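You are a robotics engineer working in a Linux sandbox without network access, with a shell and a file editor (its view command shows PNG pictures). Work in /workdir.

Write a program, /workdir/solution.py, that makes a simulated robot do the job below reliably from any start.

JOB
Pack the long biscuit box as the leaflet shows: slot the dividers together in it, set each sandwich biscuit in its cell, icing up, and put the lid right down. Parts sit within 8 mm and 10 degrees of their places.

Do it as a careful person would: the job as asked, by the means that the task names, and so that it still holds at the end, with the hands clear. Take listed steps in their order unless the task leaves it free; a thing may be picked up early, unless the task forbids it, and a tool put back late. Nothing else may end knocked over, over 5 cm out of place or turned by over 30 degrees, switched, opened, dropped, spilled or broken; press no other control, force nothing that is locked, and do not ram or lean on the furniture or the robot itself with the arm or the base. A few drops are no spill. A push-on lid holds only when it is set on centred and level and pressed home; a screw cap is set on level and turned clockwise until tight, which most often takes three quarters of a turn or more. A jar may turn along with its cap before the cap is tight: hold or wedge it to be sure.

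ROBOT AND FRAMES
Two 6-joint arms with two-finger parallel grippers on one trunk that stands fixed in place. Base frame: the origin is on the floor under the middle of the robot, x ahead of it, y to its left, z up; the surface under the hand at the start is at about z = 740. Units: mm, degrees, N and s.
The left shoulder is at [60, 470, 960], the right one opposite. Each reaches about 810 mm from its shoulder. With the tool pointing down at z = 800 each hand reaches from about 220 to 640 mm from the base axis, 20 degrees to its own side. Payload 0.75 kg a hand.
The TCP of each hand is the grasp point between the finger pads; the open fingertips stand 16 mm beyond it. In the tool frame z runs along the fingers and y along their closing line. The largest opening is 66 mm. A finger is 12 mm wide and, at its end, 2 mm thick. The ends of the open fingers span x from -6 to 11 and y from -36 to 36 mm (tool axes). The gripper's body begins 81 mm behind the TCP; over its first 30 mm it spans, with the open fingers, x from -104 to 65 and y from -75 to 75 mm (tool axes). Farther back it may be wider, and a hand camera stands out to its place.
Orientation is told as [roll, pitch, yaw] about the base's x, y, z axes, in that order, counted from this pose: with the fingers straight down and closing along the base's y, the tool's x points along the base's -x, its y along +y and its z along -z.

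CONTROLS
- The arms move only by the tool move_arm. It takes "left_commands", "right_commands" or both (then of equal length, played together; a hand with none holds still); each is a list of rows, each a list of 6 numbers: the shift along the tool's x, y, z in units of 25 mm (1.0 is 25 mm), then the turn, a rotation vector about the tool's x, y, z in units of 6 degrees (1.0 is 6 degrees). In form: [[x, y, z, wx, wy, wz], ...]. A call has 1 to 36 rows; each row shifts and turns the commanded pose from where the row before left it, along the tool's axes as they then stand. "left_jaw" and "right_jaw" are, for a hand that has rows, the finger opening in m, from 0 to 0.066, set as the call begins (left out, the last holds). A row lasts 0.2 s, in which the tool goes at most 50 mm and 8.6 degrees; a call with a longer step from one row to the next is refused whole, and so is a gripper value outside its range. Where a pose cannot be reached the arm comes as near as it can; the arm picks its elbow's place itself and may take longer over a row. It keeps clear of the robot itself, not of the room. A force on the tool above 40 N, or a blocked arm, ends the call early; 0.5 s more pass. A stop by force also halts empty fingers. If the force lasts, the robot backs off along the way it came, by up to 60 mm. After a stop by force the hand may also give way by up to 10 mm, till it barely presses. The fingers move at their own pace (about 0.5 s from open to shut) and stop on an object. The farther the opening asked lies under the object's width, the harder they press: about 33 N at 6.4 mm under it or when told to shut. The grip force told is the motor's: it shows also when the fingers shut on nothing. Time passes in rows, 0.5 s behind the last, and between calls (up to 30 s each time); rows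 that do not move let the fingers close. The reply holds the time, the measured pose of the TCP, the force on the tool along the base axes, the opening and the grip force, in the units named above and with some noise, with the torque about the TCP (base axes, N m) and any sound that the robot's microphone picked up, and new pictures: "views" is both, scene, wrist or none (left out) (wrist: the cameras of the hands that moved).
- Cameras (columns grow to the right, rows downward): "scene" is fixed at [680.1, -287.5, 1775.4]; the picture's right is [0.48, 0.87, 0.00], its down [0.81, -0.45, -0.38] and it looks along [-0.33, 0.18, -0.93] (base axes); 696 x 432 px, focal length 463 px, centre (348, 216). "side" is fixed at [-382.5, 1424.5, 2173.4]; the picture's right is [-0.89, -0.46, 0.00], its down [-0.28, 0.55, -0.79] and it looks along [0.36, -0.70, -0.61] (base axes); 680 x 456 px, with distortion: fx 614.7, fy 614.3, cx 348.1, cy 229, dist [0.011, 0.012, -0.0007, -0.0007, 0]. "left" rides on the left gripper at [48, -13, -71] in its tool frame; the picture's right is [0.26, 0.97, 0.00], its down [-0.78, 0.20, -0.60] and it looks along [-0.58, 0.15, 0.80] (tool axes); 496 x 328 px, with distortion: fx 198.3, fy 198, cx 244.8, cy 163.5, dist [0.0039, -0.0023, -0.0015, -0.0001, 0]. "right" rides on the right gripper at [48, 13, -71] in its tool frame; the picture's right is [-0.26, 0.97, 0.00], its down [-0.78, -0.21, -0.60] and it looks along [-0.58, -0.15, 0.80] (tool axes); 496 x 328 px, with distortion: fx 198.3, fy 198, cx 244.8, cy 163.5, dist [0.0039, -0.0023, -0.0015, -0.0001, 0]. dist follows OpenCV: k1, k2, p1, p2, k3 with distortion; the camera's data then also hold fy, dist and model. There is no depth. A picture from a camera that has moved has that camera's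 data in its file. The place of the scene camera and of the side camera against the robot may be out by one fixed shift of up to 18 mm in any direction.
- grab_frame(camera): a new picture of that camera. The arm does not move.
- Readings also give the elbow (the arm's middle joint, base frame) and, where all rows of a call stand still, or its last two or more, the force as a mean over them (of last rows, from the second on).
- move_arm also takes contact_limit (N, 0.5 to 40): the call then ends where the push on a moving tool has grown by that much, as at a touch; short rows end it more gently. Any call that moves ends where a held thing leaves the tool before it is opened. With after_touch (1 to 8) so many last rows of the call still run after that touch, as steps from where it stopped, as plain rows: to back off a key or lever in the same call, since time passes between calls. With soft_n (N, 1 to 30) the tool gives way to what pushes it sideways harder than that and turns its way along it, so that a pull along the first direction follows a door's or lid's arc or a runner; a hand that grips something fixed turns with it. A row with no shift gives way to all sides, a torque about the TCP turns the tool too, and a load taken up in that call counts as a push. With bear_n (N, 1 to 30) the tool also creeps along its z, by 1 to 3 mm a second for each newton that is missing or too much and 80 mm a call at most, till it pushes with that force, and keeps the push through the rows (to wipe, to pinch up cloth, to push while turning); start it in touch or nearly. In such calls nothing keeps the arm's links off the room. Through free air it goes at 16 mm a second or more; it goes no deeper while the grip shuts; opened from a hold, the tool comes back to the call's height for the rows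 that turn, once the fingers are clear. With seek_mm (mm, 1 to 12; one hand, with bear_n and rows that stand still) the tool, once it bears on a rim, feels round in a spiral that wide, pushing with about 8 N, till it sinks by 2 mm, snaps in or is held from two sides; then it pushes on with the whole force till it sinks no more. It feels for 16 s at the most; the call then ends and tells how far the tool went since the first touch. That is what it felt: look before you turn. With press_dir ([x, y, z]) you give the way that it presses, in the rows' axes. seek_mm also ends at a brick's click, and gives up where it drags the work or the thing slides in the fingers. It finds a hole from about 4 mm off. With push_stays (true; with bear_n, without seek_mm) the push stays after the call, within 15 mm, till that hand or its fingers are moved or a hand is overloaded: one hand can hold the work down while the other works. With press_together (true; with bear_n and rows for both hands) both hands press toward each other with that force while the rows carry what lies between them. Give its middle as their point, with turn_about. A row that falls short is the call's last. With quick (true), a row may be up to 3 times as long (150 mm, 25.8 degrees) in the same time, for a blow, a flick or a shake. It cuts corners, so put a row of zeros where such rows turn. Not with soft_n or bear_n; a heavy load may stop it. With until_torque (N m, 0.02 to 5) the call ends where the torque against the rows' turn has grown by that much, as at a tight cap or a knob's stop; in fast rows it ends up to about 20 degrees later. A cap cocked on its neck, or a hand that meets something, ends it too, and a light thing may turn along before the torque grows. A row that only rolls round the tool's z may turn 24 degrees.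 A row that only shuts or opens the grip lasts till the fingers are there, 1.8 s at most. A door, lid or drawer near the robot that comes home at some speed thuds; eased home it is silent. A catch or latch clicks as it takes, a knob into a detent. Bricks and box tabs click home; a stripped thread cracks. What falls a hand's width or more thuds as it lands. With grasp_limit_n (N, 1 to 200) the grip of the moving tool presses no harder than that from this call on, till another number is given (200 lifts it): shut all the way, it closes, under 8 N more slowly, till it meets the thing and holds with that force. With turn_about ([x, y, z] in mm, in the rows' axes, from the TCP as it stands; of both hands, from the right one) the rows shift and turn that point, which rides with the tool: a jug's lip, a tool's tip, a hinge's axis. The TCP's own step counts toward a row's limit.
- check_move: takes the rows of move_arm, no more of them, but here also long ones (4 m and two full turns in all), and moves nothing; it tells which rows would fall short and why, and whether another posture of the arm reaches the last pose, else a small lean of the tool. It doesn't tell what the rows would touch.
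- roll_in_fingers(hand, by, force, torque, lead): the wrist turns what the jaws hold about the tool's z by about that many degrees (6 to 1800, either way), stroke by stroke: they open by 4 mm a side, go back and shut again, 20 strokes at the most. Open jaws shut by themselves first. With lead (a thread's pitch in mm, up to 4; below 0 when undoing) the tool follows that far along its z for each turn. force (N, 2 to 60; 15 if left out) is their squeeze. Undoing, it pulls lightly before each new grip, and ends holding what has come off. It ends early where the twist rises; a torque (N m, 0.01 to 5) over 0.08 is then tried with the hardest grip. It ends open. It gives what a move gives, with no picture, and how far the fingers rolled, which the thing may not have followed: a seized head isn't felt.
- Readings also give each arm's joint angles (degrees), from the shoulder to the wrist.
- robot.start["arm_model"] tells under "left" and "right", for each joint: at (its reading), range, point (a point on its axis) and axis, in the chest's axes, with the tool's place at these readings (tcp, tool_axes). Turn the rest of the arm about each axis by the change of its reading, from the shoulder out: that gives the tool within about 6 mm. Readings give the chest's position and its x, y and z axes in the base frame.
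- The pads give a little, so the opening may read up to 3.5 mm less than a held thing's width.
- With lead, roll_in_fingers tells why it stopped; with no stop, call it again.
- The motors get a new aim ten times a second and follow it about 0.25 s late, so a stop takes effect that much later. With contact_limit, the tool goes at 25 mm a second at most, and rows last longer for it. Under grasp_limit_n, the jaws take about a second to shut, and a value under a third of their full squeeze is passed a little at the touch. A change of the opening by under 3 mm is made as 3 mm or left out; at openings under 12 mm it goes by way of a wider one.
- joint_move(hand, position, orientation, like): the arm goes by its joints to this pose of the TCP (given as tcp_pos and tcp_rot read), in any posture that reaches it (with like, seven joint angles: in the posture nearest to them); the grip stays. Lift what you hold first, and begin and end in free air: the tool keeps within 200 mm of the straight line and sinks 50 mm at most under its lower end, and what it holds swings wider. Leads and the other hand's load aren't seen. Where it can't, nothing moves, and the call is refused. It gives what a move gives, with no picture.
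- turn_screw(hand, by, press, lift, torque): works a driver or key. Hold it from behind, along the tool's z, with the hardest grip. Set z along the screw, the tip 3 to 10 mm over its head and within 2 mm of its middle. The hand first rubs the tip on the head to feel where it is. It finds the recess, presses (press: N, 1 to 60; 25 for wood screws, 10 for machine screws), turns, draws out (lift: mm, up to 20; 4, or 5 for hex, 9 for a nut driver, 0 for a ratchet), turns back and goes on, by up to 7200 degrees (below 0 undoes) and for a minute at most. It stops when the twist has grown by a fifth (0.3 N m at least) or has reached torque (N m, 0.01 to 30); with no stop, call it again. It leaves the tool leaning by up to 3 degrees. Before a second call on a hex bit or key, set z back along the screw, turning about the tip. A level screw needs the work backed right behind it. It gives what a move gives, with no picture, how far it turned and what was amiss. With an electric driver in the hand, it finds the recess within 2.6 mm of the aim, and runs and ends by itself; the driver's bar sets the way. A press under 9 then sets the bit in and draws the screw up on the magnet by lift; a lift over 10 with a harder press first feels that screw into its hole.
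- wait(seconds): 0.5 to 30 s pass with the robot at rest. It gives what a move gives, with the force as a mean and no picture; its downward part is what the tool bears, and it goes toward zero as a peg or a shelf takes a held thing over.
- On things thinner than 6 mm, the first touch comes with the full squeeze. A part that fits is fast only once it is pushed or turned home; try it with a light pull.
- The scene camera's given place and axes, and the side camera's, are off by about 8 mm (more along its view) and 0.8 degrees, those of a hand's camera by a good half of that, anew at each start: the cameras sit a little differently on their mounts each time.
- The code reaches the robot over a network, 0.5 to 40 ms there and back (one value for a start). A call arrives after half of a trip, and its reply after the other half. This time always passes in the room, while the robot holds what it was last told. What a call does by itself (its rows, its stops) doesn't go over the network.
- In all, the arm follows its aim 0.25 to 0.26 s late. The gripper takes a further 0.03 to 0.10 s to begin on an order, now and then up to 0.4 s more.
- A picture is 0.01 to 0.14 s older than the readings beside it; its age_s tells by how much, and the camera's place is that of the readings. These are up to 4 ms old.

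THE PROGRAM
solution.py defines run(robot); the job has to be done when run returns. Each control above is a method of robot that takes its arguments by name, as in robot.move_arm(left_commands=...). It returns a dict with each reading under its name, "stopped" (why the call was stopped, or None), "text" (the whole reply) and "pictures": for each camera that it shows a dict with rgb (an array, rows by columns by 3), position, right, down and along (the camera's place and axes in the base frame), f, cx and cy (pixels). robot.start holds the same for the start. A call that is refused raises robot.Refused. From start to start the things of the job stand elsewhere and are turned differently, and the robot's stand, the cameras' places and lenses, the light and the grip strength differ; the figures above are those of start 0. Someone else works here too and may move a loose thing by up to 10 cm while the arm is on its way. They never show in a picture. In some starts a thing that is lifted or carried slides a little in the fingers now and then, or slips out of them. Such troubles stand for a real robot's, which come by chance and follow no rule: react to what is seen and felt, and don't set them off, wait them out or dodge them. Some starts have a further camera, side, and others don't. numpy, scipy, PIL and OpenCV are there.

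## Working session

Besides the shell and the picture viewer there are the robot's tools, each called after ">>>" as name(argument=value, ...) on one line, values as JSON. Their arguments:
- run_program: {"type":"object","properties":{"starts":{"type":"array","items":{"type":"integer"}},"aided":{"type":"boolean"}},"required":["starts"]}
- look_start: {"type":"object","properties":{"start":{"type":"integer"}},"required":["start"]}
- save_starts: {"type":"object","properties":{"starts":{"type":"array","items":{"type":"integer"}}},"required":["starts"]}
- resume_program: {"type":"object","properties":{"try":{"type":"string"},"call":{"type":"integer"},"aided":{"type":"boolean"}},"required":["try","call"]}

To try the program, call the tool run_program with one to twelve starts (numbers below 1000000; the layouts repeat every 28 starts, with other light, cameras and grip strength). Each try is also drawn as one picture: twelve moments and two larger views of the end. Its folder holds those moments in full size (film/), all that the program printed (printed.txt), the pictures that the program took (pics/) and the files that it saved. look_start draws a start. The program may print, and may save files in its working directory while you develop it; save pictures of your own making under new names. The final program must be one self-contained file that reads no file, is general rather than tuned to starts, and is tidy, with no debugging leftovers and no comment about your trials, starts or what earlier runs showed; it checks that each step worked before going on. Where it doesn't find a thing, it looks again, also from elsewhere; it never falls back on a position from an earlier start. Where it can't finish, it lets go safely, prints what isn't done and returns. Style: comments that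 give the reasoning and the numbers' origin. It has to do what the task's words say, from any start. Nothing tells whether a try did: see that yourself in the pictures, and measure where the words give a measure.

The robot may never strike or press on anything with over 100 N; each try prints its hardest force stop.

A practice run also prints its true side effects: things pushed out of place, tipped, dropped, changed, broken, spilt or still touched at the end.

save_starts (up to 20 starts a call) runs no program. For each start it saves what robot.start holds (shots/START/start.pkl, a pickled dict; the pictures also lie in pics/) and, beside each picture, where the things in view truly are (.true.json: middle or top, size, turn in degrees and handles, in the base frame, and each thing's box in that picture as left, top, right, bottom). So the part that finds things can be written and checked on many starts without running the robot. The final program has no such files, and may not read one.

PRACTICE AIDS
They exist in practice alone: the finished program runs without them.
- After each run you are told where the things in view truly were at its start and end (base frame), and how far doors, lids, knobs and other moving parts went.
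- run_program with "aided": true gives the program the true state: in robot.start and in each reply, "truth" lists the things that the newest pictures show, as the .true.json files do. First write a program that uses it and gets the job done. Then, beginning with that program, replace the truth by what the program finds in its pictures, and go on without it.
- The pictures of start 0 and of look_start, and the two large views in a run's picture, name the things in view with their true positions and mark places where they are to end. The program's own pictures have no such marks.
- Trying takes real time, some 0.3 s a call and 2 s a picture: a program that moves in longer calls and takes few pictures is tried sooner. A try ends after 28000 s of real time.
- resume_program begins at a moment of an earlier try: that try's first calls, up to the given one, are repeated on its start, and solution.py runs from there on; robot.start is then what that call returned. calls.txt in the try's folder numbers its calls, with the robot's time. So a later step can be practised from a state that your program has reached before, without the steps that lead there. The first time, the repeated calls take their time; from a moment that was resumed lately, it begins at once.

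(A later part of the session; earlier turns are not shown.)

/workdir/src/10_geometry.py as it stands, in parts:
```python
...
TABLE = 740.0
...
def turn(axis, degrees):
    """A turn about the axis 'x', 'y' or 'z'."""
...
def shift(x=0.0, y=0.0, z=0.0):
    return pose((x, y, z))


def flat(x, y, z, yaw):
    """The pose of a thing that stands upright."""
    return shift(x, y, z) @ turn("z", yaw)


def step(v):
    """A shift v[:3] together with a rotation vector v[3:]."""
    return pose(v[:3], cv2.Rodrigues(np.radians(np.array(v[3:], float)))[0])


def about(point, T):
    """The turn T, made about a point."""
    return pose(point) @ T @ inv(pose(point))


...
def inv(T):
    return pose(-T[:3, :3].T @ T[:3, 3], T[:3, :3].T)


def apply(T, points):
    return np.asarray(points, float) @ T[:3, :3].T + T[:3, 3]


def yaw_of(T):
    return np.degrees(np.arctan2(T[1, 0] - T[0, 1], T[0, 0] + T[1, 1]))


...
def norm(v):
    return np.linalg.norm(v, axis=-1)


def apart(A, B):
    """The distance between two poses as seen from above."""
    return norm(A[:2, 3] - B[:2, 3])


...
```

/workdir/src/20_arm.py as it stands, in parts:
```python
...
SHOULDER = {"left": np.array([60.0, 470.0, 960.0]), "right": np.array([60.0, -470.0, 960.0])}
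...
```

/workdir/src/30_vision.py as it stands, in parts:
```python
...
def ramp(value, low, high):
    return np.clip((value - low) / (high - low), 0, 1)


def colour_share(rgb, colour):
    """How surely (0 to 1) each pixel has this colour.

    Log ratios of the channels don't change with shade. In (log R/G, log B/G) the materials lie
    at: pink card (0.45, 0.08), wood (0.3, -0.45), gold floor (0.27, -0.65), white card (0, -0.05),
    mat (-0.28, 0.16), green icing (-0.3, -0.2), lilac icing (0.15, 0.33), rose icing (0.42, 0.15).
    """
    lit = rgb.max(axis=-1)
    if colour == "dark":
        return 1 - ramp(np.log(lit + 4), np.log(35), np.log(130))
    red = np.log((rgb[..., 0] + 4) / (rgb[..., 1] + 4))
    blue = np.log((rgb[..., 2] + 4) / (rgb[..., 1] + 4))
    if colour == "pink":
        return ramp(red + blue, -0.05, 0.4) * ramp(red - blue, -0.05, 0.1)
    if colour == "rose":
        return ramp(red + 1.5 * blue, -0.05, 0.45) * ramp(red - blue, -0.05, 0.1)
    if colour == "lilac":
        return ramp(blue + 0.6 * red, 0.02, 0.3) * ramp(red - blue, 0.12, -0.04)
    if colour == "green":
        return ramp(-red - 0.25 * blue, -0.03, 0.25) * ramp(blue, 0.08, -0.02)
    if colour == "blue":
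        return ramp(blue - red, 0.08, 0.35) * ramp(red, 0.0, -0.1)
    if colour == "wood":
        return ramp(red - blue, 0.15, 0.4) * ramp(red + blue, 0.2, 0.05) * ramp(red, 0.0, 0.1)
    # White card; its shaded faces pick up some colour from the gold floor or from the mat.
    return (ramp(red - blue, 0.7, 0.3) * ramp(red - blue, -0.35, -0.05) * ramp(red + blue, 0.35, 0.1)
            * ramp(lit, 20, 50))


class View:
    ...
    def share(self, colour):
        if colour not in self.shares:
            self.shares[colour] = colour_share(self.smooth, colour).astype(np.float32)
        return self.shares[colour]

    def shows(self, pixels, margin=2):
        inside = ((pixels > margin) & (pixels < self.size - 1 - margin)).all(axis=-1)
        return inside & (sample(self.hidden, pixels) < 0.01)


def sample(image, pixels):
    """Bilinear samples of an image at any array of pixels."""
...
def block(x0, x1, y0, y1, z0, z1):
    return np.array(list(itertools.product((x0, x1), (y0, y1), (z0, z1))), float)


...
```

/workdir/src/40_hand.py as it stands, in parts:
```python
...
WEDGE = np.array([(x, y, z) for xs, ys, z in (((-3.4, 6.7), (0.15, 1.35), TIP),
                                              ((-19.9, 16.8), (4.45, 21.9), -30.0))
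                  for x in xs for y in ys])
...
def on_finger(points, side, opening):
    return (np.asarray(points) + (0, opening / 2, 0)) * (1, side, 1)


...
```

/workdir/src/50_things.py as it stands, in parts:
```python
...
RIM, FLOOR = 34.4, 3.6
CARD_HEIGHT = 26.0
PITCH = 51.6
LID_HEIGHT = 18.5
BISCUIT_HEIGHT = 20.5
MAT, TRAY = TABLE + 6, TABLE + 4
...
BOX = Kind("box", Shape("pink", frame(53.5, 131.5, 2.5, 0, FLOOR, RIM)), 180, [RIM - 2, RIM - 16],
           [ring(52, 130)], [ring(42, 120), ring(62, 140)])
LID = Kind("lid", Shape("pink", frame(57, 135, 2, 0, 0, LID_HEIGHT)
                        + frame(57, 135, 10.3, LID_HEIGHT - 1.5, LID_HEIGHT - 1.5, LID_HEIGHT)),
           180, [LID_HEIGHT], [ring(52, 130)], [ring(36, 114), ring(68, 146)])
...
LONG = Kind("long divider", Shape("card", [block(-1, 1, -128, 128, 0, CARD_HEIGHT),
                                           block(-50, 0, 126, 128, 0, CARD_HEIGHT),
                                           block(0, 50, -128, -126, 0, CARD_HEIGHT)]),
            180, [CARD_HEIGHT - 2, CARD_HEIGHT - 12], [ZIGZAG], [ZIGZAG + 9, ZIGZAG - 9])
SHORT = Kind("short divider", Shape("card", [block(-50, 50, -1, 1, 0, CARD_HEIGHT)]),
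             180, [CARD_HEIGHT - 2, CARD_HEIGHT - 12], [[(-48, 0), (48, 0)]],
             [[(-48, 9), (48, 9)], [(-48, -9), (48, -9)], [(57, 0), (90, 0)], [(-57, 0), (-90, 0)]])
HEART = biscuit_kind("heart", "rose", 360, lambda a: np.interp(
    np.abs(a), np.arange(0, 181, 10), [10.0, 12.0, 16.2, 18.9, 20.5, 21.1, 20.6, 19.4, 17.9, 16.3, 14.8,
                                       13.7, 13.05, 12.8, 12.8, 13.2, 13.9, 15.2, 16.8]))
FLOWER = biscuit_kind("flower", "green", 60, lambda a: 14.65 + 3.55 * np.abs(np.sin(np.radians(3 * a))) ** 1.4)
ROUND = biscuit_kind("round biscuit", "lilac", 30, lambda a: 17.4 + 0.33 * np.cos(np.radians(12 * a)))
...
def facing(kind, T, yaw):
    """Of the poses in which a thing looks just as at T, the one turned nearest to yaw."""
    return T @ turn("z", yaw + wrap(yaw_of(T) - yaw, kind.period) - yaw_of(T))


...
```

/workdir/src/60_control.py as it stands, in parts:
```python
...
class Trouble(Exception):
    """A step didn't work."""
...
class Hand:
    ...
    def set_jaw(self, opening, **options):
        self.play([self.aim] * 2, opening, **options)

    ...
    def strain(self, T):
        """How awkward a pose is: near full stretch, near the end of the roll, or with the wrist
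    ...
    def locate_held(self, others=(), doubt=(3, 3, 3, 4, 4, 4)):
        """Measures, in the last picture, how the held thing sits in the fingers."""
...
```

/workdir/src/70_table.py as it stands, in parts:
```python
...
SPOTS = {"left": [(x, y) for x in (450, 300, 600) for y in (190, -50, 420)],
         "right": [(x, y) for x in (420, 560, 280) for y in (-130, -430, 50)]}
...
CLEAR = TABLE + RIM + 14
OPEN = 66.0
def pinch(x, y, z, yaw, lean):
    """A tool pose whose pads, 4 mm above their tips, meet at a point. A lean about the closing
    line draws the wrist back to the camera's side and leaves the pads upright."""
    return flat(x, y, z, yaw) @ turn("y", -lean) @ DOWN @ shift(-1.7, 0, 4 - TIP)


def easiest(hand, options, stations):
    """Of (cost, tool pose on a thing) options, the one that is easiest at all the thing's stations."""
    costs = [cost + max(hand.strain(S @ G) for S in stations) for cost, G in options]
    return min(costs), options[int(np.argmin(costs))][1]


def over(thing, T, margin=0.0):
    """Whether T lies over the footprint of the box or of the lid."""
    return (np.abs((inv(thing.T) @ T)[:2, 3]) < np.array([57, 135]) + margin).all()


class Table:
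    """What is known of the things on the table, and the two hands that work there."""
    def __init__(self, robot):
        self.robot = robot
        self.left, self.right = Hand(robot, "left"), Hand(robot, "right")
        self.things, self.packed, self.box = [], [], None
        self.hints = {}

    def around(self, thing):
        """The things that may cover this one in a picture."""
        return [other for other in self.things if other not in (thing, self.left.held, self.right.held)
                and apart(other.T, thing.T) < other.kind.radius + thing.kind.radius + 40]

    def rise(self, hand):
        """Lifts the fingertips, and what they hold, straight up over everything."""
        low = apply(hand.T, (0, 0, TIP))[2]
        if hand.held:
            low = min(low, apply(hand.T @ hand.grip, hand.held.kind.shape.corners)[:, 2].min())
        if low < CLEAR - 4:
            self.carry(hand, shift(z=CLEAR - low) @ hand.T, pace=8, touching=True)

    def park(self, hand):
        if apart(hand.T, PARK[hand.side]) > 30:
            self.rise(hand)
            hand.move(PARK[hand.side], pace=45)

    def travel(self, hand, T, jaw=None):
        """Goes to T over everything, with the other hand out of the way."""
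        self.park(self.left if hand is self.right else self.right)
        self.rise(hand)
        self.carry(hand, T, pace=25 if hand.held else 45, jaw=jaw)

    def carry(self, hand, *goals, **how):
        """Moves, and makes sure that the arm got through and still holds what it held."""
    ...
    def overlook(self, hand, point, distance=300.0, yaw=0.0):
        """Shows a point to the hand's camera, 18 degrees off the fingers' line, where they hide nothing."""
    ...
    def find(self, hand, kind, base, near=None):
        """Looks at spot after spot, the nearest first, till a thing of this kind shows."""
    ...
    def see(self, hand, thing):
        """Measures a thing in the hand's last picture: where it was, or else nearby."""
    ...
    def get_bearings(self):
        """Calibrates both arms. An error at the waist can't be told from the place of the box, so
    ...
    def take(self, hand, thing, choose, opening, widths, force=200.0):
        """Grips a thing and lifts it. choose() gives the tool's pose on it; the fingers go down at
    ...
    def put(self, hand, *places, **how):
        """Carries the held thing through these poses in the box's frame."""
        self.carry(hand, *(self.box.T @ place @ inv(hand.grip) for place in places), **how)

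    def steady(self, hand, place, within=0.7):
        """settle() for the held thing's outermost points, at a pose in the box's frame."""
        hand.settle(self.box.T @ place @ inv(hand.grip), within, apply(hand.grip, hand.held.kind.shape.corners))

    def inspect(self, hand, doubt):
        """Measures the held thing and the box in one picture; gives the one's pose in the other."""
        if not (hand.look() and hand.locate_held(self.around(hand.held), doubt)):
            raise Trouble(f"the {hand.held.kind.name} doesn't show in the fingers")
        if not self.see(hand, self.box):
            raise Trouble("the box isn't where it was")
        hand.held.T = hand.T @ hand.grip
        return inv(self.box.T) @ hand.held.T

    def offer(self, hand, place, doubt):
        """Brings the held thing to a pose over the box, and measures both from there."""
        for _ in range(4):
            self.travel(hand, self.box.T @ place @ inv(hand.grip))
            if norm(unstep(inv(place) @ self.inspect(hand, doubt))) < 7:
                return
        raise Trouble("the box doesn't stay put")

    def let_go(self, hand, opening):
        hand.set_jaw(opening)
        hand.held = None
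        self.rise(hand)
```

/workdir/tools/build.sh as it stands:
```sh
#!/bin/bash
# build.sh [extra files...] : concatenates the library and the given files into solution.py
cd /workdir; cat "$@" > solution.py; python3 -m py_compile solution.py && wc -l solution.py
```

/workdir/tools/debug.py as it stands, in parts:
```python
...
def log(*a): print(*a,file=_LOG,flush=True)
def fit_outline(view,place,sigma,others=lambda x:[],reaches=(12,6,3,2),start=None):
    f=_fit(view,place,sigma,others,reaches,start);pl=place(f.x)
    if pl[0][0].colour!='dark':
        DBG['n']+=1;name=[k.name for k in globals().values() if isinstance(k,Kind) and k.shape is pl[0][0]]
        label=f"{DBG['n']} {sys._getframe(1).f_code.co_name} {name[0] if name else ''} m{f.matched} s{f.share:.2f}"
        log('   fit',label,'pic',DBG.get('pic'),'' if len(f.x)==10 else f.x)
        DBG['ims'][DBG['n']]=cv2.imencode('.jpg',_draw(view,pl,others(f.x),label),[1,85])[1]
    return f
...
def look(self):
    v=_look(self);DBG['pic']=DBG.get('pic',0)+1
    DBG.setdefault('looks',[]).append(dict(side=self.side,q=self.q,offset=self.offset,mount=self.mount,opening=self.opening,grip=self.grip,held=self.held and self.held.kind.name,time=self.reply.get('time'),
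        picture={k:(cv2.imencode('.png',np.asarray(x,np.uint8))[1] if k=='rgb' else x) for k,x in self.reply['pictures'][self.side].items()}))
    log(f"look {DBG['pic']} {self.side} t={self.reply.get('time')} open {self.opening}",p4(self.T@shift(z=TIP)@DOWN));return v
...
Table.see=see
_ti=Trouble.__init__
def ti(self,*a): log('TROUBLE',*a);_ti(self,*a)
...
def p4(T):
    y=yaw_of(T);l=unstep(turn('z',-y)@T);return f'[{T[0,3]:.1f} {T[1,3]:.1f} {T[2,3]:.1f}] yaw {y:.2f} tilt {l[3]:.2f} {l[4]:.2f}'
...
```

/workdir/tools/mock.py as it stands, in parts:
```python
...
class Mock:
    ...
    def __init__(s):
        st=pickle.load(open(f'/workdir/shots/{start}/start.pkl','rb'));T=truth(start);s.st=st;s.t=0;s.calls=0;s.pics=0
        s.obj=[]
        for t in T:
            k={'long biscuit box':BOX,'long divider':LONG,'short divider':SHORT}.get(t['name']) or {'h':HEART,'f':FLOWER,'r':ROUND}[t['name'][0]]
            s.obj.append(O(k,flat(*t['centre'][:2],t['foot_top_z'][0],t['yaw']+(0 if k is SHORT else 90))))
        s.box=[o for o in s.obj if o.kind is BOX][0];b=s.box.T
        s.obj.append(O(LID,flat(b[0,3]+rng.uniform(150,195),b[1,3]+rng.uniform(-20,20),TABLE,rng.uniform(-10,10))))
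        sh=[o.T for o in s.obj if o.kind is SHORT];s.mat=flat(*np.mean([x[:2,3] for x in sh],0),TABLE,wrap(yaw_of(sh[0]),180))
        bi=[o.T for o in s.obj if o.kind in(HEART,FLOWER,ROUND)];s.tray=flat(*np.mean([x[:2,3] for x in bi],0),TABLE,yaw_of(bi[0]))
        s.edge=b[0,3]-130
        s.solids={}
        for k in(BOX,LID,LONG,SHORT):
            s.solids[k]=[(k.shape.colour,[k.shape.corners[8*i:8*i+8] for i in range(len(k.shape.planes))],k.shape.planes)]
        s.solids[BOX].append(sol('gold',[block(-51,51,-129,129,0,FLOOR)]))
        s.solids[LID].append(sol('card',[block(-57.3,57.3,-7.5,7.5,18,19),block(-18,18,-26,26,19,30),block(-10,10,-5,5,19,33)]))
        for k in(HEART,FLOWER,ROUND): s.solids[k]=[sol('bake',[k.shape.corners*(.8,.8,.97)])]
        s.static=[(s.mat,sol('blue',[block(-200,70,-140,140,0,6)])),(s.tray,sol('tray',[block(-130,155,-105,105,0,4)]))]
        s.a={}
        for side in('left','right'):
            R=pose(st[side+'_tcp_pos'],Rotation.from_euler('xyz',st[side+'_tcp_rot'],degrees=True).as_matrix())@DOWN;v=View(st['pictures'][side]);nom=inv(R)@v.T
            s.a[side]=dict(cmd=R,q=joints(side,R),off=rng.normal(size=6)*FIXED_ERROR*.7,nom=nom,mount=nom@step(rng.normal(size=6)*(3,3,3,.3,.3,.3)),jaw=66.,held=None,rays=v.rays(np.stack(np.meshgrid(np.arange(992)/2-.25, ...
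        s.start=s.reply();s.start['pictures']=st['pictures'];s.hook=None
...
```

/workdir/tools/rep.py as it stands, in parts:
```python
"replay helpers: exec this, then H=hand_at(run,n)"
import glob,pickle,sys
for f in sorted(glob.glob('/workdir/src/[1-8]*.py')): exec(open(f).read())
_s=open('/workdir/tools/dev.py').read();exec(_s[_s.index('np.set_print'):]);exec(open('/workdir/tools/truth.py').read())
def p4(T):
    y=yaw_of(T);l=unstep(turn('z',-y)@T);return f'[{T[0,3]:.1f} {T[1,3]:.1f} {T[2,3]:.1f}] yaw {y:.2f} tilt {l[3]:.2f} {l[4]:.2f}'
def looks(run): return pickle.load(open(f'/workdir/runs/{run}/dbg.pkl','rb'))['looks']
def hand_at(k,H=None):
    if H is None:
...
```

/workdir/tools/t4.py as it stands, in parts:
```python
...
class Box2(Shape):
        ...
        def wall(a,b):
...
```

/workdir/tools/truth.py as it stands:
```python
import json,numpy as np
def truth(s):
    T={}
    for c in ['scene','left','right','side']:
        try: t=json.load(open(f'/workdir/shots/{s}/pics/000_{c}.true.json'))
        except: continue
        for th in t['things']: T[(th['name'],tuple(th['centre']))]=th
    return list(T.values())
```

View /workdir/v/a.png

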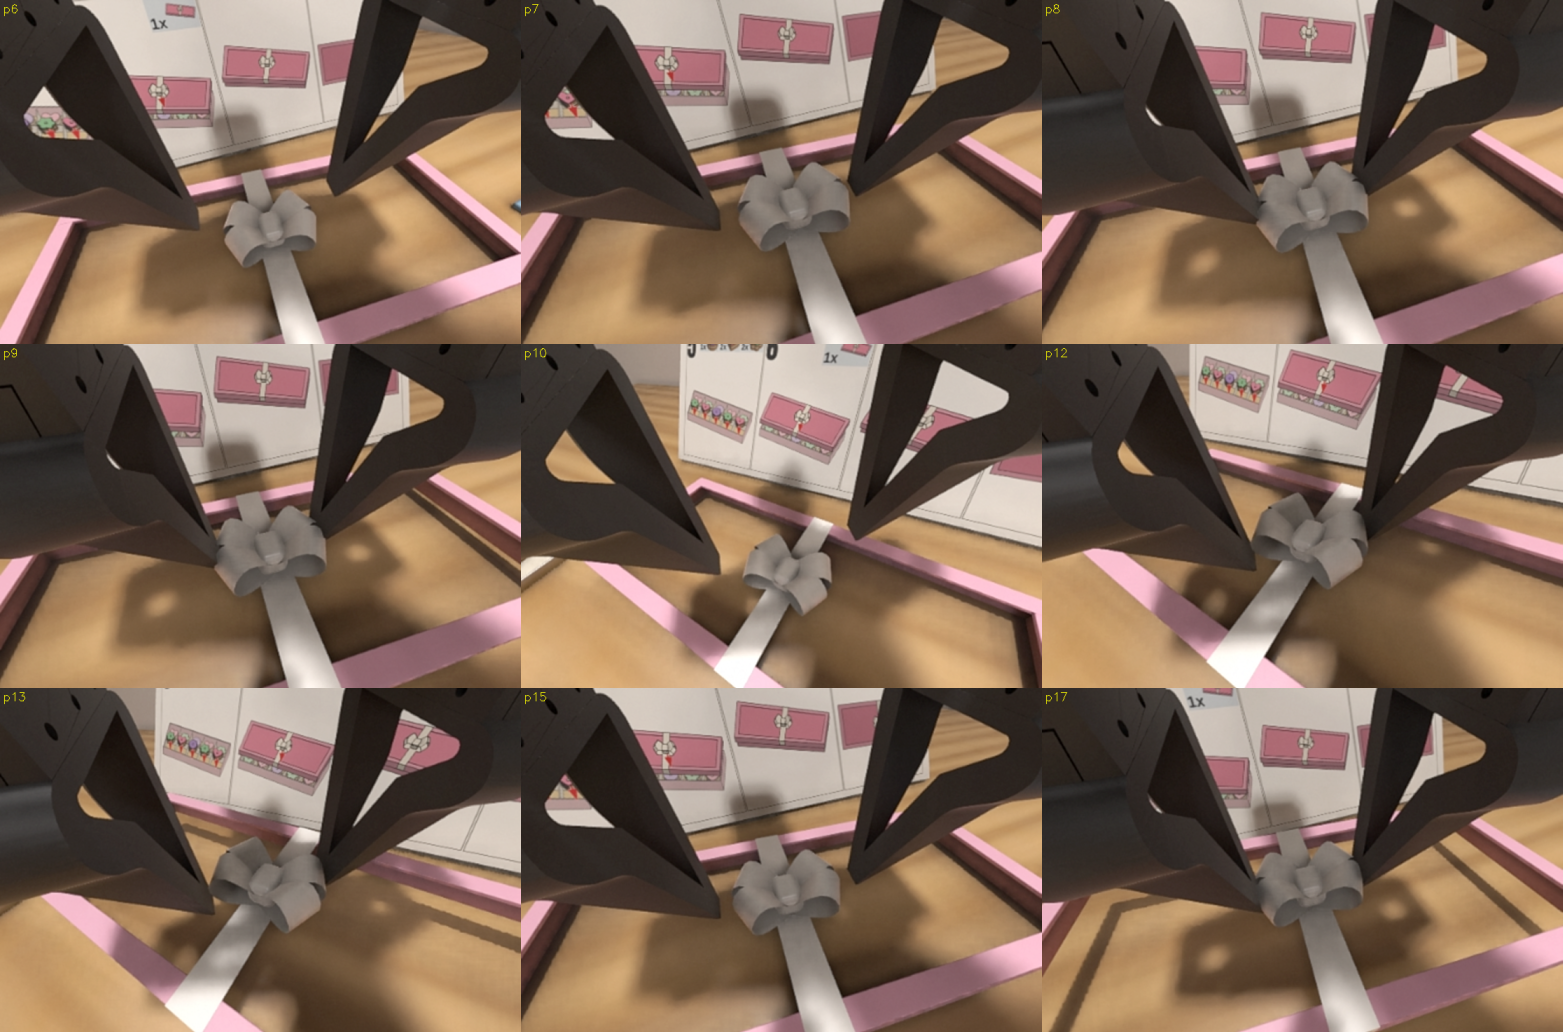

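```bash
cd /workdir && python3 - <<'E'
s=open('src/70_table.py').read()
s=s[:s.index('    def let_go(')]+'''    def let_go(self, hand, opening, rest):
        """Opens the fingers and draws them out. The thing is taken to have come to rest at rest."""
        hand.set_jaw(opening)
        hand.held.T, hand.held = rest, None
        self.rise(hand)

    def measure(self, hand, part, *guesses):
        """The pose in the box's frame, tilted or not, of a part that lies about as in one of the
        guesses; None if it doesn't show there in the hand's last picture."""
        box = inv(hand.view.T) @ self.box.T
        covers = [(other.kind.shape, inv(hand.view.T) @ other.T) for other in self.around(part)]
        fits = [fit_outline(hand.view, lambda x: [(part.kind.shape, box @ guess @ step(x))],
                            (3, 3, 2, 2, 2, 5), lambda x: covers, (9, 5, 3, 2)) for guess in guesses]
        fit, guess = max(zip(fits, guesses), key=lambda pair: pair[0].matched)
        return guess @ step(fit.x) if fit.share > 0.5 and fit.matched > 15 else None

    def clearing(self):
        """Spots of bare table before the box. Each hand looks, as glare and shadow move with it."""
        x, y = np.meshgrid(np.arange(140, 520, 2.0), np.arange(-180, 180, 2.0), indexing="ij")
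        bare = np.zeros(x.shape, bool)
        for hand in (self.right, self.left):
            view = self.overlook(hand, (self.box.T[0, 3] - 130, 0, TABLE), 280)
            if view:
                pixels = view.pixels(np.stack([x, y, 0 * x + TABLE], axis=-1))
                wood = view.shows(pixels) & (sample(view.share("wood"), pixels) > 0.5)
                lit = sample(view.smooth, pixels).max(axis=-1)
                # The floor beyond the edge is brown too, but lies in the dark.
                bare |= wood & (lit > 0.5 * np.percentile(np.r_[lit[wood], 0], 80))
        room = 2 * cv2.distanceTransform(np.pad(cv2.medianBlur(bare.astype(np.uint8), 5), 1), cv2.DIST_L2, 5)[1:-1, 1:-1]
        return np.stack([x, y, room], axis=-1)[::5, ::5][room[::5, ::5] > 20]
'''
open('src/70_table.py','w').write(s)
s=open('src/30_vision.py').read()
s=s.replace('''    if colour == "blue":
        return ramp(blue - red, 0.08, 0.35) * ramp(red, 0.0, -0.1)
''','').replace('''ramp(red - blue, 0.15, 0.4) * ramp(red + blue, 0.2, 0.05) * ramp(red, 0.0, 0.1)''','''ramp(blue, -0.12, -0.28) * ramp(red, 0.0, 0.1)''')
open('src/30_vision.py','w').write(s)
s=open('tools/debug.py').read()
s=s.replace('''_ti=Trouble''','''_meas=Table.measure
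def measure(self,hand,part,*a,**k):
    r=_meas(self,hand,part,*a,**k);log('   MEASURED',part.kind.name,None if r is None else p4(r));return r
Table.measure=measure
_ti=Trouble''')
open('tools/debug.py','w').write(s)
E
cat > src/80_job.py <<'E'

# ---------------------------------------------------------------------------------------------
# The dividers.
# ---------------------------------------------------------------------------------------------

# The pads square up a card between them, so it can only slide and turn in its own plane.
CARD_PLAY = (3, 0.4, 3, 0.5, 2, 0.5)
CARD_OPENING, CARD_WIDTHS = 20.0, (0.3, 4.0)


def pack_long(table):
    """The long divider has 1 mm of play all round, less than the arm's error over its length. So
    it is held near its right end, where the camera sees it, and its left end is dipped in first
    and slid into the corner, which then guides it."""
    hand, seat = table.right, shift(z=FLOOR)
    if not hand.held:
        card = table.find(hand, LONG, MAT, apply(table.box.T, (0, -330, 0))[:2])
        options = [((lean / 15) ** 2, pinch(0, -100, CARD_HEIGHT - 8, 90, lean)) for lean in (0, 10, 20, 30)]
        table.take(hand, card, lambda: easiest(hand, options, [card.T, table.box.T @ seat])[1], CARD_OPENING, CARD_WIDTHS)
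    card = hand.held

    def slanted(x, y, z, yaw, dip):
        return shift(x, y, z) @ about((0, -128, 0), turn("z", yaw) @ turn("x", -dip))

    table.offer(hand, slanted(0, -8, RIM + 16, -1.5, 0), CARD_PLAY)
    table.put(hand, slanted(0, -8, RIM + 18, -1.5, 2), slanted(0, -8, RIM + 4, -1.5, 3.5), pace=4)
    table.put(hand, slanted(-1, -4, RIM + 4, 0, 3.5), slanted(-1, 1, RIM + 4, 0, 3.5), pace=2, touching=True)
    table.inspect(hand, CARD_PLAY)
    table.put(hand, slanted(-1, 1.2, RIM + 7, -0.2, 3.5), slanted(-1, 1.2, RIM - 7, -0.2, 3), pace=2, touching=True)
    table.inspect(hand, CARD_PLAY)
    # Drawn back, the far end is free of the wall, where its friction would have a long lever.
    table.put(hand, slanted(0, -1.5, RIM - 10, 0, 3), shift(0, -1, -1) @ seat, pace=3, touching=True)
    last = table.inspect(hand, CARD_PLAY)
    table.let_go(hand, CARD_OPENING, table.box.T @ seat)
    table.packed.append(card)
    hand.set_jaw(OPEN)
    hand.look()
    table.see(hand, table.box)
    table.measure(hand, card, seat, last)


def pack_short(table, y):
    """A short divider goes past the rim askew, which gives its ends 4 mm of room, and is then
    turned square, so that the walls centre it over the funnel of the long divider's slot."""
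    hand, seat = table.right, shift(0, y, FLOOR)
    if not hand.held:
        card = table.find(hand, SHORT, MAT, apply(table.box.T, (100, -330, 0))[:2])
        options = [((lean / 20) ** 2, pinch(-22 + lean / 6, 0, CARD_HEIGHT - 7, 0, lean)) for lean in range(0, 46, 5)]
        table.take(hand, card, lambda: easiest(hand, options, [card.T, table.box.T @ seat])[1], CARD_OPENING, CARD_WIDTHS)
    card = hand.held
    table.offer(hand, flat(0, y, RIM + 14, 23), CARD_PLAY)
    table.put(hand, flat(0, y, RIM + 3, 23), pace=4)
    table.steady(hand, flat(0, y, RIM + 3, 23), 1.5)
    table.put(hand, flat(0, y, RIM - 6, 23), pace=3, touching=True)
    table.put(hand, flat(0, y, RIM - 7, 0), pace=10, touching=True)
    table.inspect(hand, CARD_PLAY)
    table.put(hand, shift(z=-2) @ seat, pace=2.5, touching=True)
    hand.look()
    table.let_go(hand, CARD_OPENING, table.box.T @ seat)
    table.packed.append(card)
    hand.set_jaw(OPEN)
    hand.look()
    table.see(hand, table.box)
    table.measure(hand, card, seat, shift(z=10) @ seat)


# ---------------------------------------------------------------------------------------------
# The biscuits.
# ---------------------------------------------------------------------------------------------

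# The leaflet's steps 4 and 5: the back row and then the front row, each from the left.
CELLS = [(kind, shift(x, (2 - i) * PITCH, FLOOR))
         for x, row in ((26, (HEART, FLOWER, ROUND, HEART, FLOWER)), (-26, (FLOWER, HEART, ROUND, FLOWER, HEART)))
         for i, kind in enumerate(row)]
# Where the pads find two faces opposite each other: x, y, the tool's yaw, and the width there.
HOLDS = {HEART: [(x, y, yaw + half, width) for half in (0, 180)
                 for x, y, yaw, width in ((6.6, 0, 0, 39), (2, -3.8, 44, 35), (2, 3.8, -44, 35))],
         FLOWER: [(0, 0, yaw, 36) for yaw in range(0, 360, 60)],
         ROUND: [(0, 0, yaw, 38) for yaw in range(0, 360, 15)]}
# Well under the 7 N that dent baked goods.
GENTLE = 4.0
BISCUIT_PLAY = (3, 2, 2, 2, 3, 5)


def fall(grip, width, cell):
    """How far over the floor a biscuit has to be let go, for the opened fingers to clear the walls."""
    edges = np.vstack([WEDGE[:4] + part * (WEDGE[4:] - WEDGE[:4]) for part in np.linspace(0, 0.7, 35)])
    points = apply(grip, np.vstack([on_finger(edges, side, width + 4) for side in (1, -1)]))
    top = np.where((np.abs(apply(cell, points)[:, :2]) > (50, 126)).any(axis=1), RIM - FLOOR, CARD_HEIGHT)
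    return np.max(top - points[:, 2], where=(np.abs(points[:, :2]) > 23.8).any(axis=1), initial=0.0)


def biscuit_grips(kind, cell=None):
    options = []
    for (x, y, yaw, width), lean in itertools.product(HOLDS[kind], range(0, 36, 7)):
        grip = pinch(x, y, BISCUIT_HEIGHT - 4, yaw, lean)
        options.append(((lean / 20) ** 2 + (0 if cell is None else (fall(grip, width, cell) / 7) ** 2), grip))
    return options


def take_biscuit(table, hand, biscuit, options, goal):
    table.take(hand, biscuit, lambda: easiest(hand, options, [biscuit.T, goal])[1], 54.0, (27, 43), GENTLE)


def take_stock(table):
    """Finds all the biscuits. They stand alike on the tray, so the hearts tell how the others face."""
    for spot in SPOTS["left"]:
        wanted = {kind: sum(k is kind for k, _ in CELLS) - sum(thing.kind is kind for thing in table.things) for kind in HOLDS}
        if any(wanted.values()) and table.overlook(table.left, (*spot, TABLE), 260):
            for kind, most in wanted.items():
                table.spot(table.left, kind, TRAY, spot, most)
    front = np.median([yaw_of(thing.T) for thing in table.things if thing.kind is HEART] or [0.0])
    for thing in table.things:
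        if thing.kind in HOLDS and thing not in table.packed:
            thing.T = facing(thing.kind, thing.T, front)


def hand_over(table, biscuit, taker, options, goal):
    """Where no arm reaches both the biscuit and its cell, the other one sets it down half way."""
    giver = table.left if taker is table.right else table.right
    if table.spots is None:
        table.spots = table.clearing()
    spots = []
    for x, y, room in table.spots:
        S = shift(x, y, TABLE)
        # 42 mm are room for the open fingers beside a wall.
        if not any(over(thing, S, 40) if thing.kind in (BOX, LID) else apart(thing.T, S) < 62
                   for thing in table.things if thing is not biscuit and thing not in table.packed):
            far = max(norm(S[:2, 3] - shoulder[:2]) for shoulder in SHOULDER.values())
            spots.append(((max(32 - room, 0) / 4) ** 2 + (max(far - 530, 0) / 30) ** 2, S))
    if not spots:
        raise Trouble("there is no room on the table to hand a biscuit over")
    spot = min(spots, key=lambda option: option[0])[1]
    gives, takes = ([option for option in grips if np.isfinite(hand.strain(T @ option[1]))] or grips
                    for hand, grips, T in ((giver, biscuit_grips(biscuit.kind), biscuit.T), (taker, options, goal)))
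    rest = min((spot @ turn("z", yaw) for yaw in range(-180, 180, 30)),
               key=lambda T: easiest(giver, gives, [biscuit.T, T])[0] + easiest(taker, takes, [T, goal])[0])
    take_biscuit(table, giver, biscuit, gives, rest)
    table.travel(giver, shift(z=CLEAR - TABLE) @ rest @ inv(giver.grip))
    giver.look()
    giver.locate_held(doubt=BISCUIT_PLAY)
    table.carry(giver, shift(z=1) @ rest @ inv(giver.grip), pace=5, touching=True)
    table.let_go(giver, 52.0, rest)


def pack_biscuit(table, kind, cell):
    options, goal = biscuit_grips(kind, cell), table.box.T @ cell
    hands = (table.right, table.left)
    hand = next((hand for hand in hands if hand.held), None)
    if hand is None:
        loose = [thing for thing in table.things if thing.kind is kind and thing not in table.packed]
        plans = [(easiest(hand, options, [thing.T, goal])[0], hand, thing) for hand in hands for thing in loose]
        cost, hand, biscuit = min(plans, key=lambda plan: plan[0])
        if cost > 7:
            hand = min(hands, key=lambda hand: easiest(hand, options, [goal])[0])
            biscuit = max(loose, key=lambda thing: thing.T[1, 3])
            hand_over(table, biscuit, hand, options, goal)
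        take_biscuit(table, hand, biscuit, options, goal)
    biscuit = hand.held
    table.offer(hand, shift(z=RIM + 10) @ cell, BISCUIT_PLAY)
    above = shift(z=RIM) @ cell
    table.put(hand, above, pace=3)
    table.steady(hand, above, 1.2)
    table.put(hand, shift(z=fall(inv(hand.grip), hand.width + 1, cell) + 0.5) @ cell, pace=4, touching=True)
    table.inspect(hand, BISCUIT_PLAY)
    table.let_go(hand, hand.width + 5, table.box.T @ cell)
    table.packed.append(biscuit)
    hand.set_jaw(OPEN)
    hand.look()
    table.see(hand, table.box)
    table.measure(hand, biscuit, cell)


# ---------------------------------------------------------------------------------------------
# The lid.
# ---------------------------------------------------------------------------------------------

LID_PLAY = (4, 2, 3, 1.5, 3, 2)


def put_lid(table):
    """The lid is carried by its bow. It has 1.5 mm of play, so one corner is hooked over the box's
    corner first and drawn against it; the rest then comes down square."""
    seat = shift(z=RIM + 1.5 - LID_HEIGHT)
    options = [(cost + (lean / 25) ** 2, pinch(0, 0, LID_HEIGHT + 7 + lean / 15, yaw, lean))
               for yaw, cost in ((0, 0), (35, 3), (-35, 3)) for lean in range(0, 41, 5)]
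    hands = (table.right, table.left)
    hand = next((hand for hand in hands if hand.held), None)
    if hand is None:
        lid = table.find(table.right, LID, TABLE, apply(table.box.T, (150, 0, 0))[:2])
        hand = min(hands, key=lambda hand: easiest(hand, options, [lid.T, table.box.T @ seat])[0])
        table.take(hand, lid, lambda: easiest(hand, options, [lid.T, table.box.T @ seat])[1], OPEN, (38, 60), 25.0)
    lid = hand.held

    def hooked(out, z, slant):
        return shift(-out, -out, z) @ about((-57, -135, 0), turn("x", 1.7 * slant) @ turn("y", -4 * slant))

    table.offer(hand, hooked(5, RIM + 12, 0), LID_PLAY)
    table.put(hand, hooked(5, RIM + 12, 1), hooked(5, RIM + 2, 1), pace=3)
    table.inspect(hand, LID_PLAY)
    table.put(hand, hooked(5, RIM + 5, 1), hooked(5, RIM - 6, 1), pace=2.5, touching=True)
    table.put(hand, hooked(-2.5, RIM - 6, 1), pace=2, touching=True)
    table.inspect(hand, LID_PLAY)
    table.put(hand, hooked(-1.5, RIM - 8, 0), pace=2, touching=True)
    table.inspect(hand, LID_PLAY)
    table.put(hand, shift(z=-4) @ seat, pace=2, touching=True)
    last = table.inspect(hand, LID_PLAY)
    table.let_go(hand, OPEN, table.box.T @ seat)
    table.packed.append(lid)
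    hand.look()
    table.measure(hand, lid, seat, last)
E
sed -i 's/        self.hints = {}/        self.hints, self.spots = {}, None/' src/70_table.py
cat > tools/e10.py <<'E'
def run(robot):
    W=Table(robot);W.get_bearings();pack_long(W)
    for y in (1.5,.5,-.5,-1.5): pack_short(W,y*PITCH)
    take_stock(W)
    for kind,cell in CELLS: pack_biscuit(W,kind,cell)
    put_lid(W)
    W.park(W.right);W.park(W.left)
E
tools/build.sh src/[1-8]*.py tools/e10.py tools/debug.py && (python3 tools/mock.py 0 & python3 tools/mock.py 1; wait); python3 - <<'E'
exec(open('/workdir/tools/rep.py').read())
for k in HOLDS:
    print(k.name,[(h[2],round(fall(pinch(h[0],h[1],BISCUIT_HEIGHT-4,h[2],0),h[3],CELLS[1][1]),1)) for h in HOLDS[k][:7]])
a=np.radians(np.arange(0,61,10));print(14.65 + 3.55 * np.abs(np.sin(3 * a)) ** 1.4)
E
```

```text
1299 solution.py
un(robot)
         ~~~~^^^^^^^
  File "solution.py", line 1224, in run
    for kind,cell in CELLS: pack_biscuit(W,kind,cell)
                            ~~~~~~~~~~~~^^^^^^^^^^^^^
  File "solution.py", line 1173, in pack_biscuit
    table.inspect(hand, BISCUIT_PLAY)
    ~~~~~~~~~~~~~^^^^^^^^^^^^^^^^^^^^
  File "solution.py", line 1277, in inspect
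    r=_insp(self,hand,*a,**k);log('   IN BOX',hand.held.kind.name,p4(r));return r
  File "solution.py", line 965, in inspect
    raise Trouble(f"the {hand.held.kind.name} doesn't show in the fingers")
sol.Trouble: the heart doesn't show in the fingers

mock 0: t=239 calls=150 pics=46 real=18 lo(-1,-1,-0) sh(-0,77,0) sh(-0,-24,0) sh(-1,26,-0) sh(-1,-79,0) he- fl- ro- he- fl- fl- he- ro- fl- he(25,103,-0) li-
MOCK release flower from 17.3
MOCK release flower from 22.9
k (most recent call last):
  File "solution.py", line 1296, in run
    try: _run(robot)
         ~~~~^^^^^^^
  File "solution.py", line 1225, in run
    put_lid(W)
    ~~~~~~~^^^
  File "solution.py", line 1200, in put_lid
    table.take(hand, lid, lambda: easiest(hand, options, [lid.T, table.box.T @ seat])[1], OPEN, (38, 60), 25.0)
    ~~~~~~~~~~^^^^^^^^^^^^^^^^^^^^^^^^^^^^^^^^^^^^^^^^^^^^^^^^^^^^^^^^^^^^^^^^^^^^^^^^^^^^^^^^^^^^^^^^^^^^^^^^^
  File "solution.py", line 950, in take
    raise Trouble(f"the fingers have missed the {thing.kind.name}")
sol.Trouble: the fingers have missed the lid

mock 1: t=574 calls=363 pics=97 real=40 lo(0,-0,-0) sh(-1,-24,0) sh(-0,78,0) sh(0,25,-0) sh(-1,-77,0) he(-27,53,0) fl(25,52,-0) ro(-27,1,-1) he(-27,-103,0) fl(-27,103,0) fl(25,-104,0) he(28,-56,-0) ro(25,-1,0) fl(-26,-52,-0) he(27,104,0) li-
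heart [(0, np.float64(10.5)), (44, np.float64(10.3)), (-44, np.float64(10.3)), (180, np.float64(10.5)), (224, np.float64(10.5)), (136, np.float64(10.5))]
flower [(0, np.float64(7.5)), (60, np.float64(12.3)), (120, np.float64(11.3)), (180, np.float64(7.5)), (240, np.float64(11.3)), (300, np.float64(12.3))]
round biscuit [(0, np.float64(9.5)), (15, np.float64(11.5)), (30, np.float64(9.5)), (45, np.float64(9.3)), (60, np.float64(14.3)), (75, np.float64(15.3)), (90, np.float64(14.3))]
[14.65 16.   17.55 18.2  17.55 16.   14.65]
```

```bash
cd /workdir && python3 - <<'E'
s=open('src/80_job.py').read()
s=s.replace("FLOWER: [(0, 0, yaw, 36) for yaw in range(0, 360, 60)]","FLOWER: [(0, 0, yaw, 35) for yaw in range(30, 360, 60)]")
s=s.replace('''pace=4, touching=True)
    table.inspect(hand, BISCUIT_PLAY)
''','''pace=4, touching=True)
    hand.look()
''')
open('src/80_job.py','w').write(s)
s=open('tools/mock.py').read()
s=s.replace("block(-10,10,-5,5,19,33)","block(-15,15,-23,23,19,33)")
open('tools/mock.py','w').write(s)
E
tools/build.sh src/[1-8]*.py tools/e10.py tools/debug.py && (python3 tools/mock.py 0 & python3 tools/mock.py 1; wait)
```

```text
1299 solution.py
MOCK release flower from 14.3
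Traceback (most recent call last):
  File "solution.py", line 1296, in run
    try: _run(robot)
         ~~~~^^^^^^^
  File "solution.py", line 1225, in run
    put_lid(W)
    ~~~~~~~^^^
  File "solution.py", line 1213, in put_lid
    table.inspect(hand, LID_PLAY)
    ~~~~~~~~~~~~~^^^^^^^^^^^^^^^^
  File "solution.py", line 1277, in inspect
    r=_insp(self,hand,*a,**k);log('   IN BOX',hand.held.kind.name,p4(r));return r
  File "solution.py", line 967, in inspect
    raise Trouble("the box isn't where it was")
sol.Trouble: the box isn't where it was

mock 1: t=596 calls=370 pics=99 real=42 lo(-0,-1,0) sh(1,-77,0) sh(1,77,-0) sh(-0,-24,-0) sh(-0,25,0) he(-27,54,0) fl(26,-104,-0) ro(25,-1,-1) he(-26,-102,0) fl(-27,106,0) fl(-26,-51,-0) he(29,-57,-0) ro(-27,-0,-0) fl(26,51,0) he(26,104,-0) li(1,1,0)
MOCK release round biscuit from 18.9
Traceback (most recent call last):
  File "solution.py", line 1296, in run
    try: _run(robot)
         ~~~~^^^^^^^
  File "solution.py", line 1225, in run
    put_lid(W)
    ~~~~~~~^^^
  File "solution.py", line 1213, in put_lid
    table.inspect(hand, LID_PLAY)
    ~~~~~~~~~~~~~^^^^^^^^^^^^^^^^
  File "solution.py", line 1277, in inspect
    r=_insp(self,hand,*a,**k);log('   IN BOX',hand.held.kind.name,p4(r));return r
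  File "solution.py", line 967, in inspect
    raise Trouble("the box isn't where it was")
sol.Trouble: the box isn't where it was

mock 0: t=657 calls=406 pics=102 real=44 lo(-1,-1,-0) sh(-0,77,0) sh(-0,-24,0) sh(-1,26,-0) sh(-1,-79,0) he(-27,-104,-0) fl(24,-105,0) ro(24,-2,0) he(25,-52,-0) fl(27,52,-0) fl(-27,-52,-0) he(-27,52,0) ro(-27,1,0) fl(-26,104,0) he(26,103,-0) li(2,1,-0)
```

```bash
cd /workdir && python3 - <<'E'
s=open('src/80_job.py').read()
s=s.replace('''hooked(-2.5, RIM - 6, 1), pace=2, touching=True)
    table.inspect(hand, LID_PLAY)
''','''hooked(-2.5, RIM - 6, 1), pace=2, touching=True)
    table.inspect(hand, LID_PLAY, False)
''').replace('''RIM - 8, 0), pace=2, touching=True)
    table.inspect(hand, LID_PLAY)
''','''RIM - 8, 0), pace=2, touching=True)
    table.inspect(hand, LID_PLAY, False)
''').replace("last = table.inspect(hand, LID_PLAY)","last = table.inspect(hand, LID_PLAY, False)")
open('src/80_job.py','w').write(s)
s=open('src/70_table.py').read()
s=s.replace("def inspect(self, hand, doubt):","def inspect(self, hand, doubt, box=True):").replace("        if not self.see(hand, self.box):\n            raise Trouble(\"the box isn't where it was\")","        if box and not self.see(hand, self.box):\n            raise Trouble(\"the box isn't where it was\")")
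open('src/70_table.py','w').write(s)
E
tools/build.sh src/[1-8]*.py tools/e10.py tools/debug.py
```

```text
1299 solution.py
```

>>> run_program(starts=[0,1])

```text
start 0: the program ran to its end; ended at 231 s after 134 calls; force stops 0; side effects: none; picture: runs/018_start0/film.png
truly, at the start (base frame, mm): long biscuit box middle [369.0, -132.0, 757.0], turned -98.0 degrees; long divider middle [331.0, -439.0, 759.0], turned -90.0 degrees; short divider middle [460.0, -364.0, 759.0], turned 0.0 degrees; short divider middle [461.0, -414.0, 759.0], turned 0.0 degrees; short divider middle [461.0, -464.0, 759.0], turned 0.0 degrees; short divider middle [461.0, -514.0, 759.0], turned 0.0 degrees; heart sandwich biscuit middle [370.0, 106.0, 754.0], turned -93.0 degrees; flower sandwich biscuit middle [311.0, 242.0, 754.0], turned -93.0 degrees; round sandwich biscuit middle [505.0, 165.0, 754.0], turned -93.0 degrees; heart sandwich biscuit middle [377.0, 238.0, 754.0], turned -93.0 degrees; flower sandwich biscuit middle [436.0, 103.0, 754.0], turned -93.0 degrees; flower sandwich biscuit middle [308.0, 176.0, 754.0], turned -93.0 degrees; heart sandwich biscuit middle [443.0, 234.0, 754.0], turned -93.0 degrees; round sandwich biscuit middle [502.0, 99.0, 754.0], turned -93.0 degrees; flower sandwich biscuit middle [374.0, 172.0, 754.0], turned -93.0 degrees; heart sandwich biscuit middle [304.0, 110.0, 754.0], turned -93.0 degrees
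truly, at the end (base frame, mm): long biscuit box middle [370.0, -130.0, 757.0], turned -98.0 degrees; long divider middle [370.0, -130.0, 757.0], turned -98.0 degrees; short divider middle [367.0, -156.0, 757.0], turned -8.0 degrees; short divider middle [374.0, -104.0, 757.0], turned -7.0 degrees; short divider middle [461.0, -459.0, 759.0], turned 1.0 degrees; short divider middle [381.0, -53.0, 757.0], turned -8.0 degrees; heart sandwich biscuit middle [370.0, 106.0, 754.0], turned -93.0 degrees; flower sandwich biscuit middle [311.0, 242.0, 754.0], turned -93.0 degrees; round sandwich biscuit middle [505.0, 165.0, 754.0], turned -93.0 degrees; heart sandwich biscuit middle [377.0, 238.0, 754.0], turned -93.0 degrees; flower sandwich biscuit middle [436.0, 103.0, 754.0], turned -93.0 degrees; flower sandwich biscuit middle [308.0, 176.0, 754.0], turned -93.0 degrees; heart sandwich biscuit middle [443.0, 234.0, 754.0], turned -93.0 degrees; round sandwich biscuit middle [502.0, 99.0, 754.0], turned -93.0 degrees; flower sandwich biscuit middle [374.0, 172.0, 754.0], turned -93.0 degrees; heart sandwich biscuit middle [304.0, 110.0, 754.0], turned -93.0 degrees
^^^^^^
  File "solution.py", line 1222, in run
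    for y in (1.5,.5,-.5,-1.5): pack_short(W,y*PITCH)
                                ~~~~~~~~~~^^^^^^^^^^^
  File "solution.py", line 1057, in pack_short
    table.take(hand, card, lambda: easiest(hand, options, [card.T, table.box.T @ seat])[1], CARD_OPENING, CARD_WIDTHS)
    ~~~~~~~~~~^^^^^^^^^^^^^^^^^^^^^^^^^^^^^^^^^^^^^^^^^^^^^^^^^^^^^^^^^^^^^^^^^^^^^^^^^^^^^^^^^^^^^^^^^^^^^^^^^^^^^^^^
  File "solution.py", line 940, in take
    raise Trouble(f"the {thing.kind.name} isn't where it was")
<run_path>.Trouble: the short divider isn't where it was

start 1: the program ran to its end; ended at 45 s after 25 calls; force stops 0; side effects: none; picture: runs/018_start1/film.png
truly, at the start (base frame, mm): long biscuit box middle [410.0, -16.0, 757.0], turned -71.0 degrees; long divider middle [389.0, -333.0, 759.0], turned -101.0 degrees; short divider middle [531.0, -284.0, 759.0], turned -11.0 degrees; short divider middle [521.0, -333.0, 759.0], turned -11.0 degrees; short divider middle [512.0, -382.0, 759.0], turned -11.0 degrees; short divider middle [502.0, -431.0, 759.0], turned -11.0 degrees; heart sandwich biscuit middle [460.0, 229.0, 754.0], turned -90.0 degrees; flower sandwich biscuit middle [395.0, 361.0, 754.0], turned -90.0 degrees; round sandwich biscuit middle [592.0, 294.0, 754.0], turned -90.0 degrees; heart sandwich biscuit middle [461.0, 361.0, 754.0], turned -90.0 degrees; flower sandwich biscuit middle [526.0, 228.0, 754.0], turned -90.0 degrees; flower sandwich biscuit middle [394.0, 295.0, 754.0], turned -90.0 degrees; heart sandwich biscuit middle [527.0, 361.0, 754.0], turned -90.0 degrees; round sandwich biscuit middle [592.0, 228.0, 754.0], turned -90.0 degrees; flower sandwich biscuit middle [460.0, 295.0, 754.0], turned -90.0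 degrees; heart sandwich biscuit middle [394.0, 229.0, 754.0], turned -90.0 degrees
truly, at the end (base frame, mm): long biscuit box middle [410.0, -16.0, 757.0], turned -71.0 degrees; long divider middle [389.0, -333.0, 759.0], turned -101.0 degrees; short divider middle [531.0, -284.0, 759.0], turned -11.0 degrees; short divider middle [521.0, -333.0, 759.0], turned -11.0 degrees; short divider middle [512.0, -382.0, 759.0], turned -11.0 degrees; short divider middle [502.0, -431.0, 759.0], turned -11.0 degrees; heart sandwich biscuit middle [460.0, 229.0, 754.0], turned -90.0 degrees; flower sandwich biscuit middle [395.0, 361.0, 754.0], turned -90.0 degrees; round sandwich biscuit middle [592.0, 294.0, 754.0], turned -90.0 degrees; heart sandwich biscuit middle [461.0, 361.0, 754.0], turned -90.0 degrees; flower sandwich biscuit middle [526.0, 228.0, 754.0], turned -90.0 degrees; flower sandwich biscuit middle [394.0, 295.0, 754.0], turned -90.0 degrees; heart sandwich biscuit middle [527.0, 361.0, 754.0], turned -90.0 degrees; round sandwich biscuit middle [592.0, 228.0, 754.0], turned -90.0 degrees; flower sandwich biscuit middle [460.0, 295.0, 754.0], turned -90.0 degrees; heart sandwich biscuit middle [394.0, 229.0, 754.0], turned -90.0 degrees
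       ~~~~^^^^^^^
  File "solution.py", line 1221, in run
    W=Table(robot);W.get_bearings();pack_long(W)
                                    ~~~~~~~~~^^^
  File "solution.py", line 1027, in pack_long
    table.take(hand, card, lambda: easiest(hand, options, [card.T, table.box.T @ seat])[1], CARD_OPENING, CARD_WIDTHS)
    ~~~~~~~~~~^^^^^^^^^^^^^^^^^^^^^^^^^^^^^^^^^^^^^^^^^^^^^^^^^^^^^^^^^^^^^^^^^^^^^^^^^^^^^^^^^^^^^^^^^^^^^^^^^^^^^^^^
  File "solution.py", line 940, in take
    raise Trouble(f"the {thing.kind.name} isn't where it was")
<run_path>.Trouble: the long divider isn't where it was
```

```bash
cd /workdir; for r in runs/018_start*; do echo $r; grep 'IN BOX\|MEASURED\|TROUBLE\|SOUND\|STOPPED\|^shut' $r/log.txt | cut -c1-110 | sed 's/ divider//; s/   IN BOX/IN/; s/^\(shut [a-z]* [0-9.]* [0-9.]*\).*/\1/'; done
```

```text
runs/018_start0
shut right 0.8 33.2
IN long [11.4 -12.6 54.3] yaw -2.51 tilt -0.91 -1.42
IN long [4.9 -9.3 48.9] yaw -1.07 tilt -0.71 -0.52
IN long [-1.2 0.1 30.6] yaw -0.39 tilt -3.52 0.28
IN long [-0.7 0.7 26.3] yaw 0.07 tilt -0.54 -0.02
IN long [0.6 0.2 4.5] yaw 0.00 tilt 0.15 0.10
   MEASURED long [0.8 0.2 3.8] yaw -0.06 tilt 0.00 0.38
shut right 0.8 33.5
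IN short [5.2 76.9 50.6] yaw 22.34 tilt -0.75 -0.74
IN short [-0.9 78.2 27.3] yaw -0.18 tilt -0.01 0.11
   MEASURED short [-1.4 78.3 2.9] yaw -0.39 tilt 0.52 0.40
shut right 0.8 32.7
IN short [3.5 24.3 50.6] yaw 22.31 tilt -0.57 -0.58
IN short [-0.0 28.1 27.9] yaw 0.09 tilt 0.11 -0.05
   MEASURED short [-1.4 27.0 2.9] yaw 1.03 tilt 0.13 0.39
shut right 0.8 32.9
IN short [2.5 -26.2 50.2] yaw 22.42 tilt -0.40 -0.28
IN short [1.0 -24.4 27.2] yaw -0.37 tilt 0.44 -0.16
   MEASURED short [-0.2 -26.3 3.5] yaw -0.38 tilt -0.30 0.06
TROUBLE the short isn't where it was
runs/018_start1
TROUBLE the long isn't where it was
```

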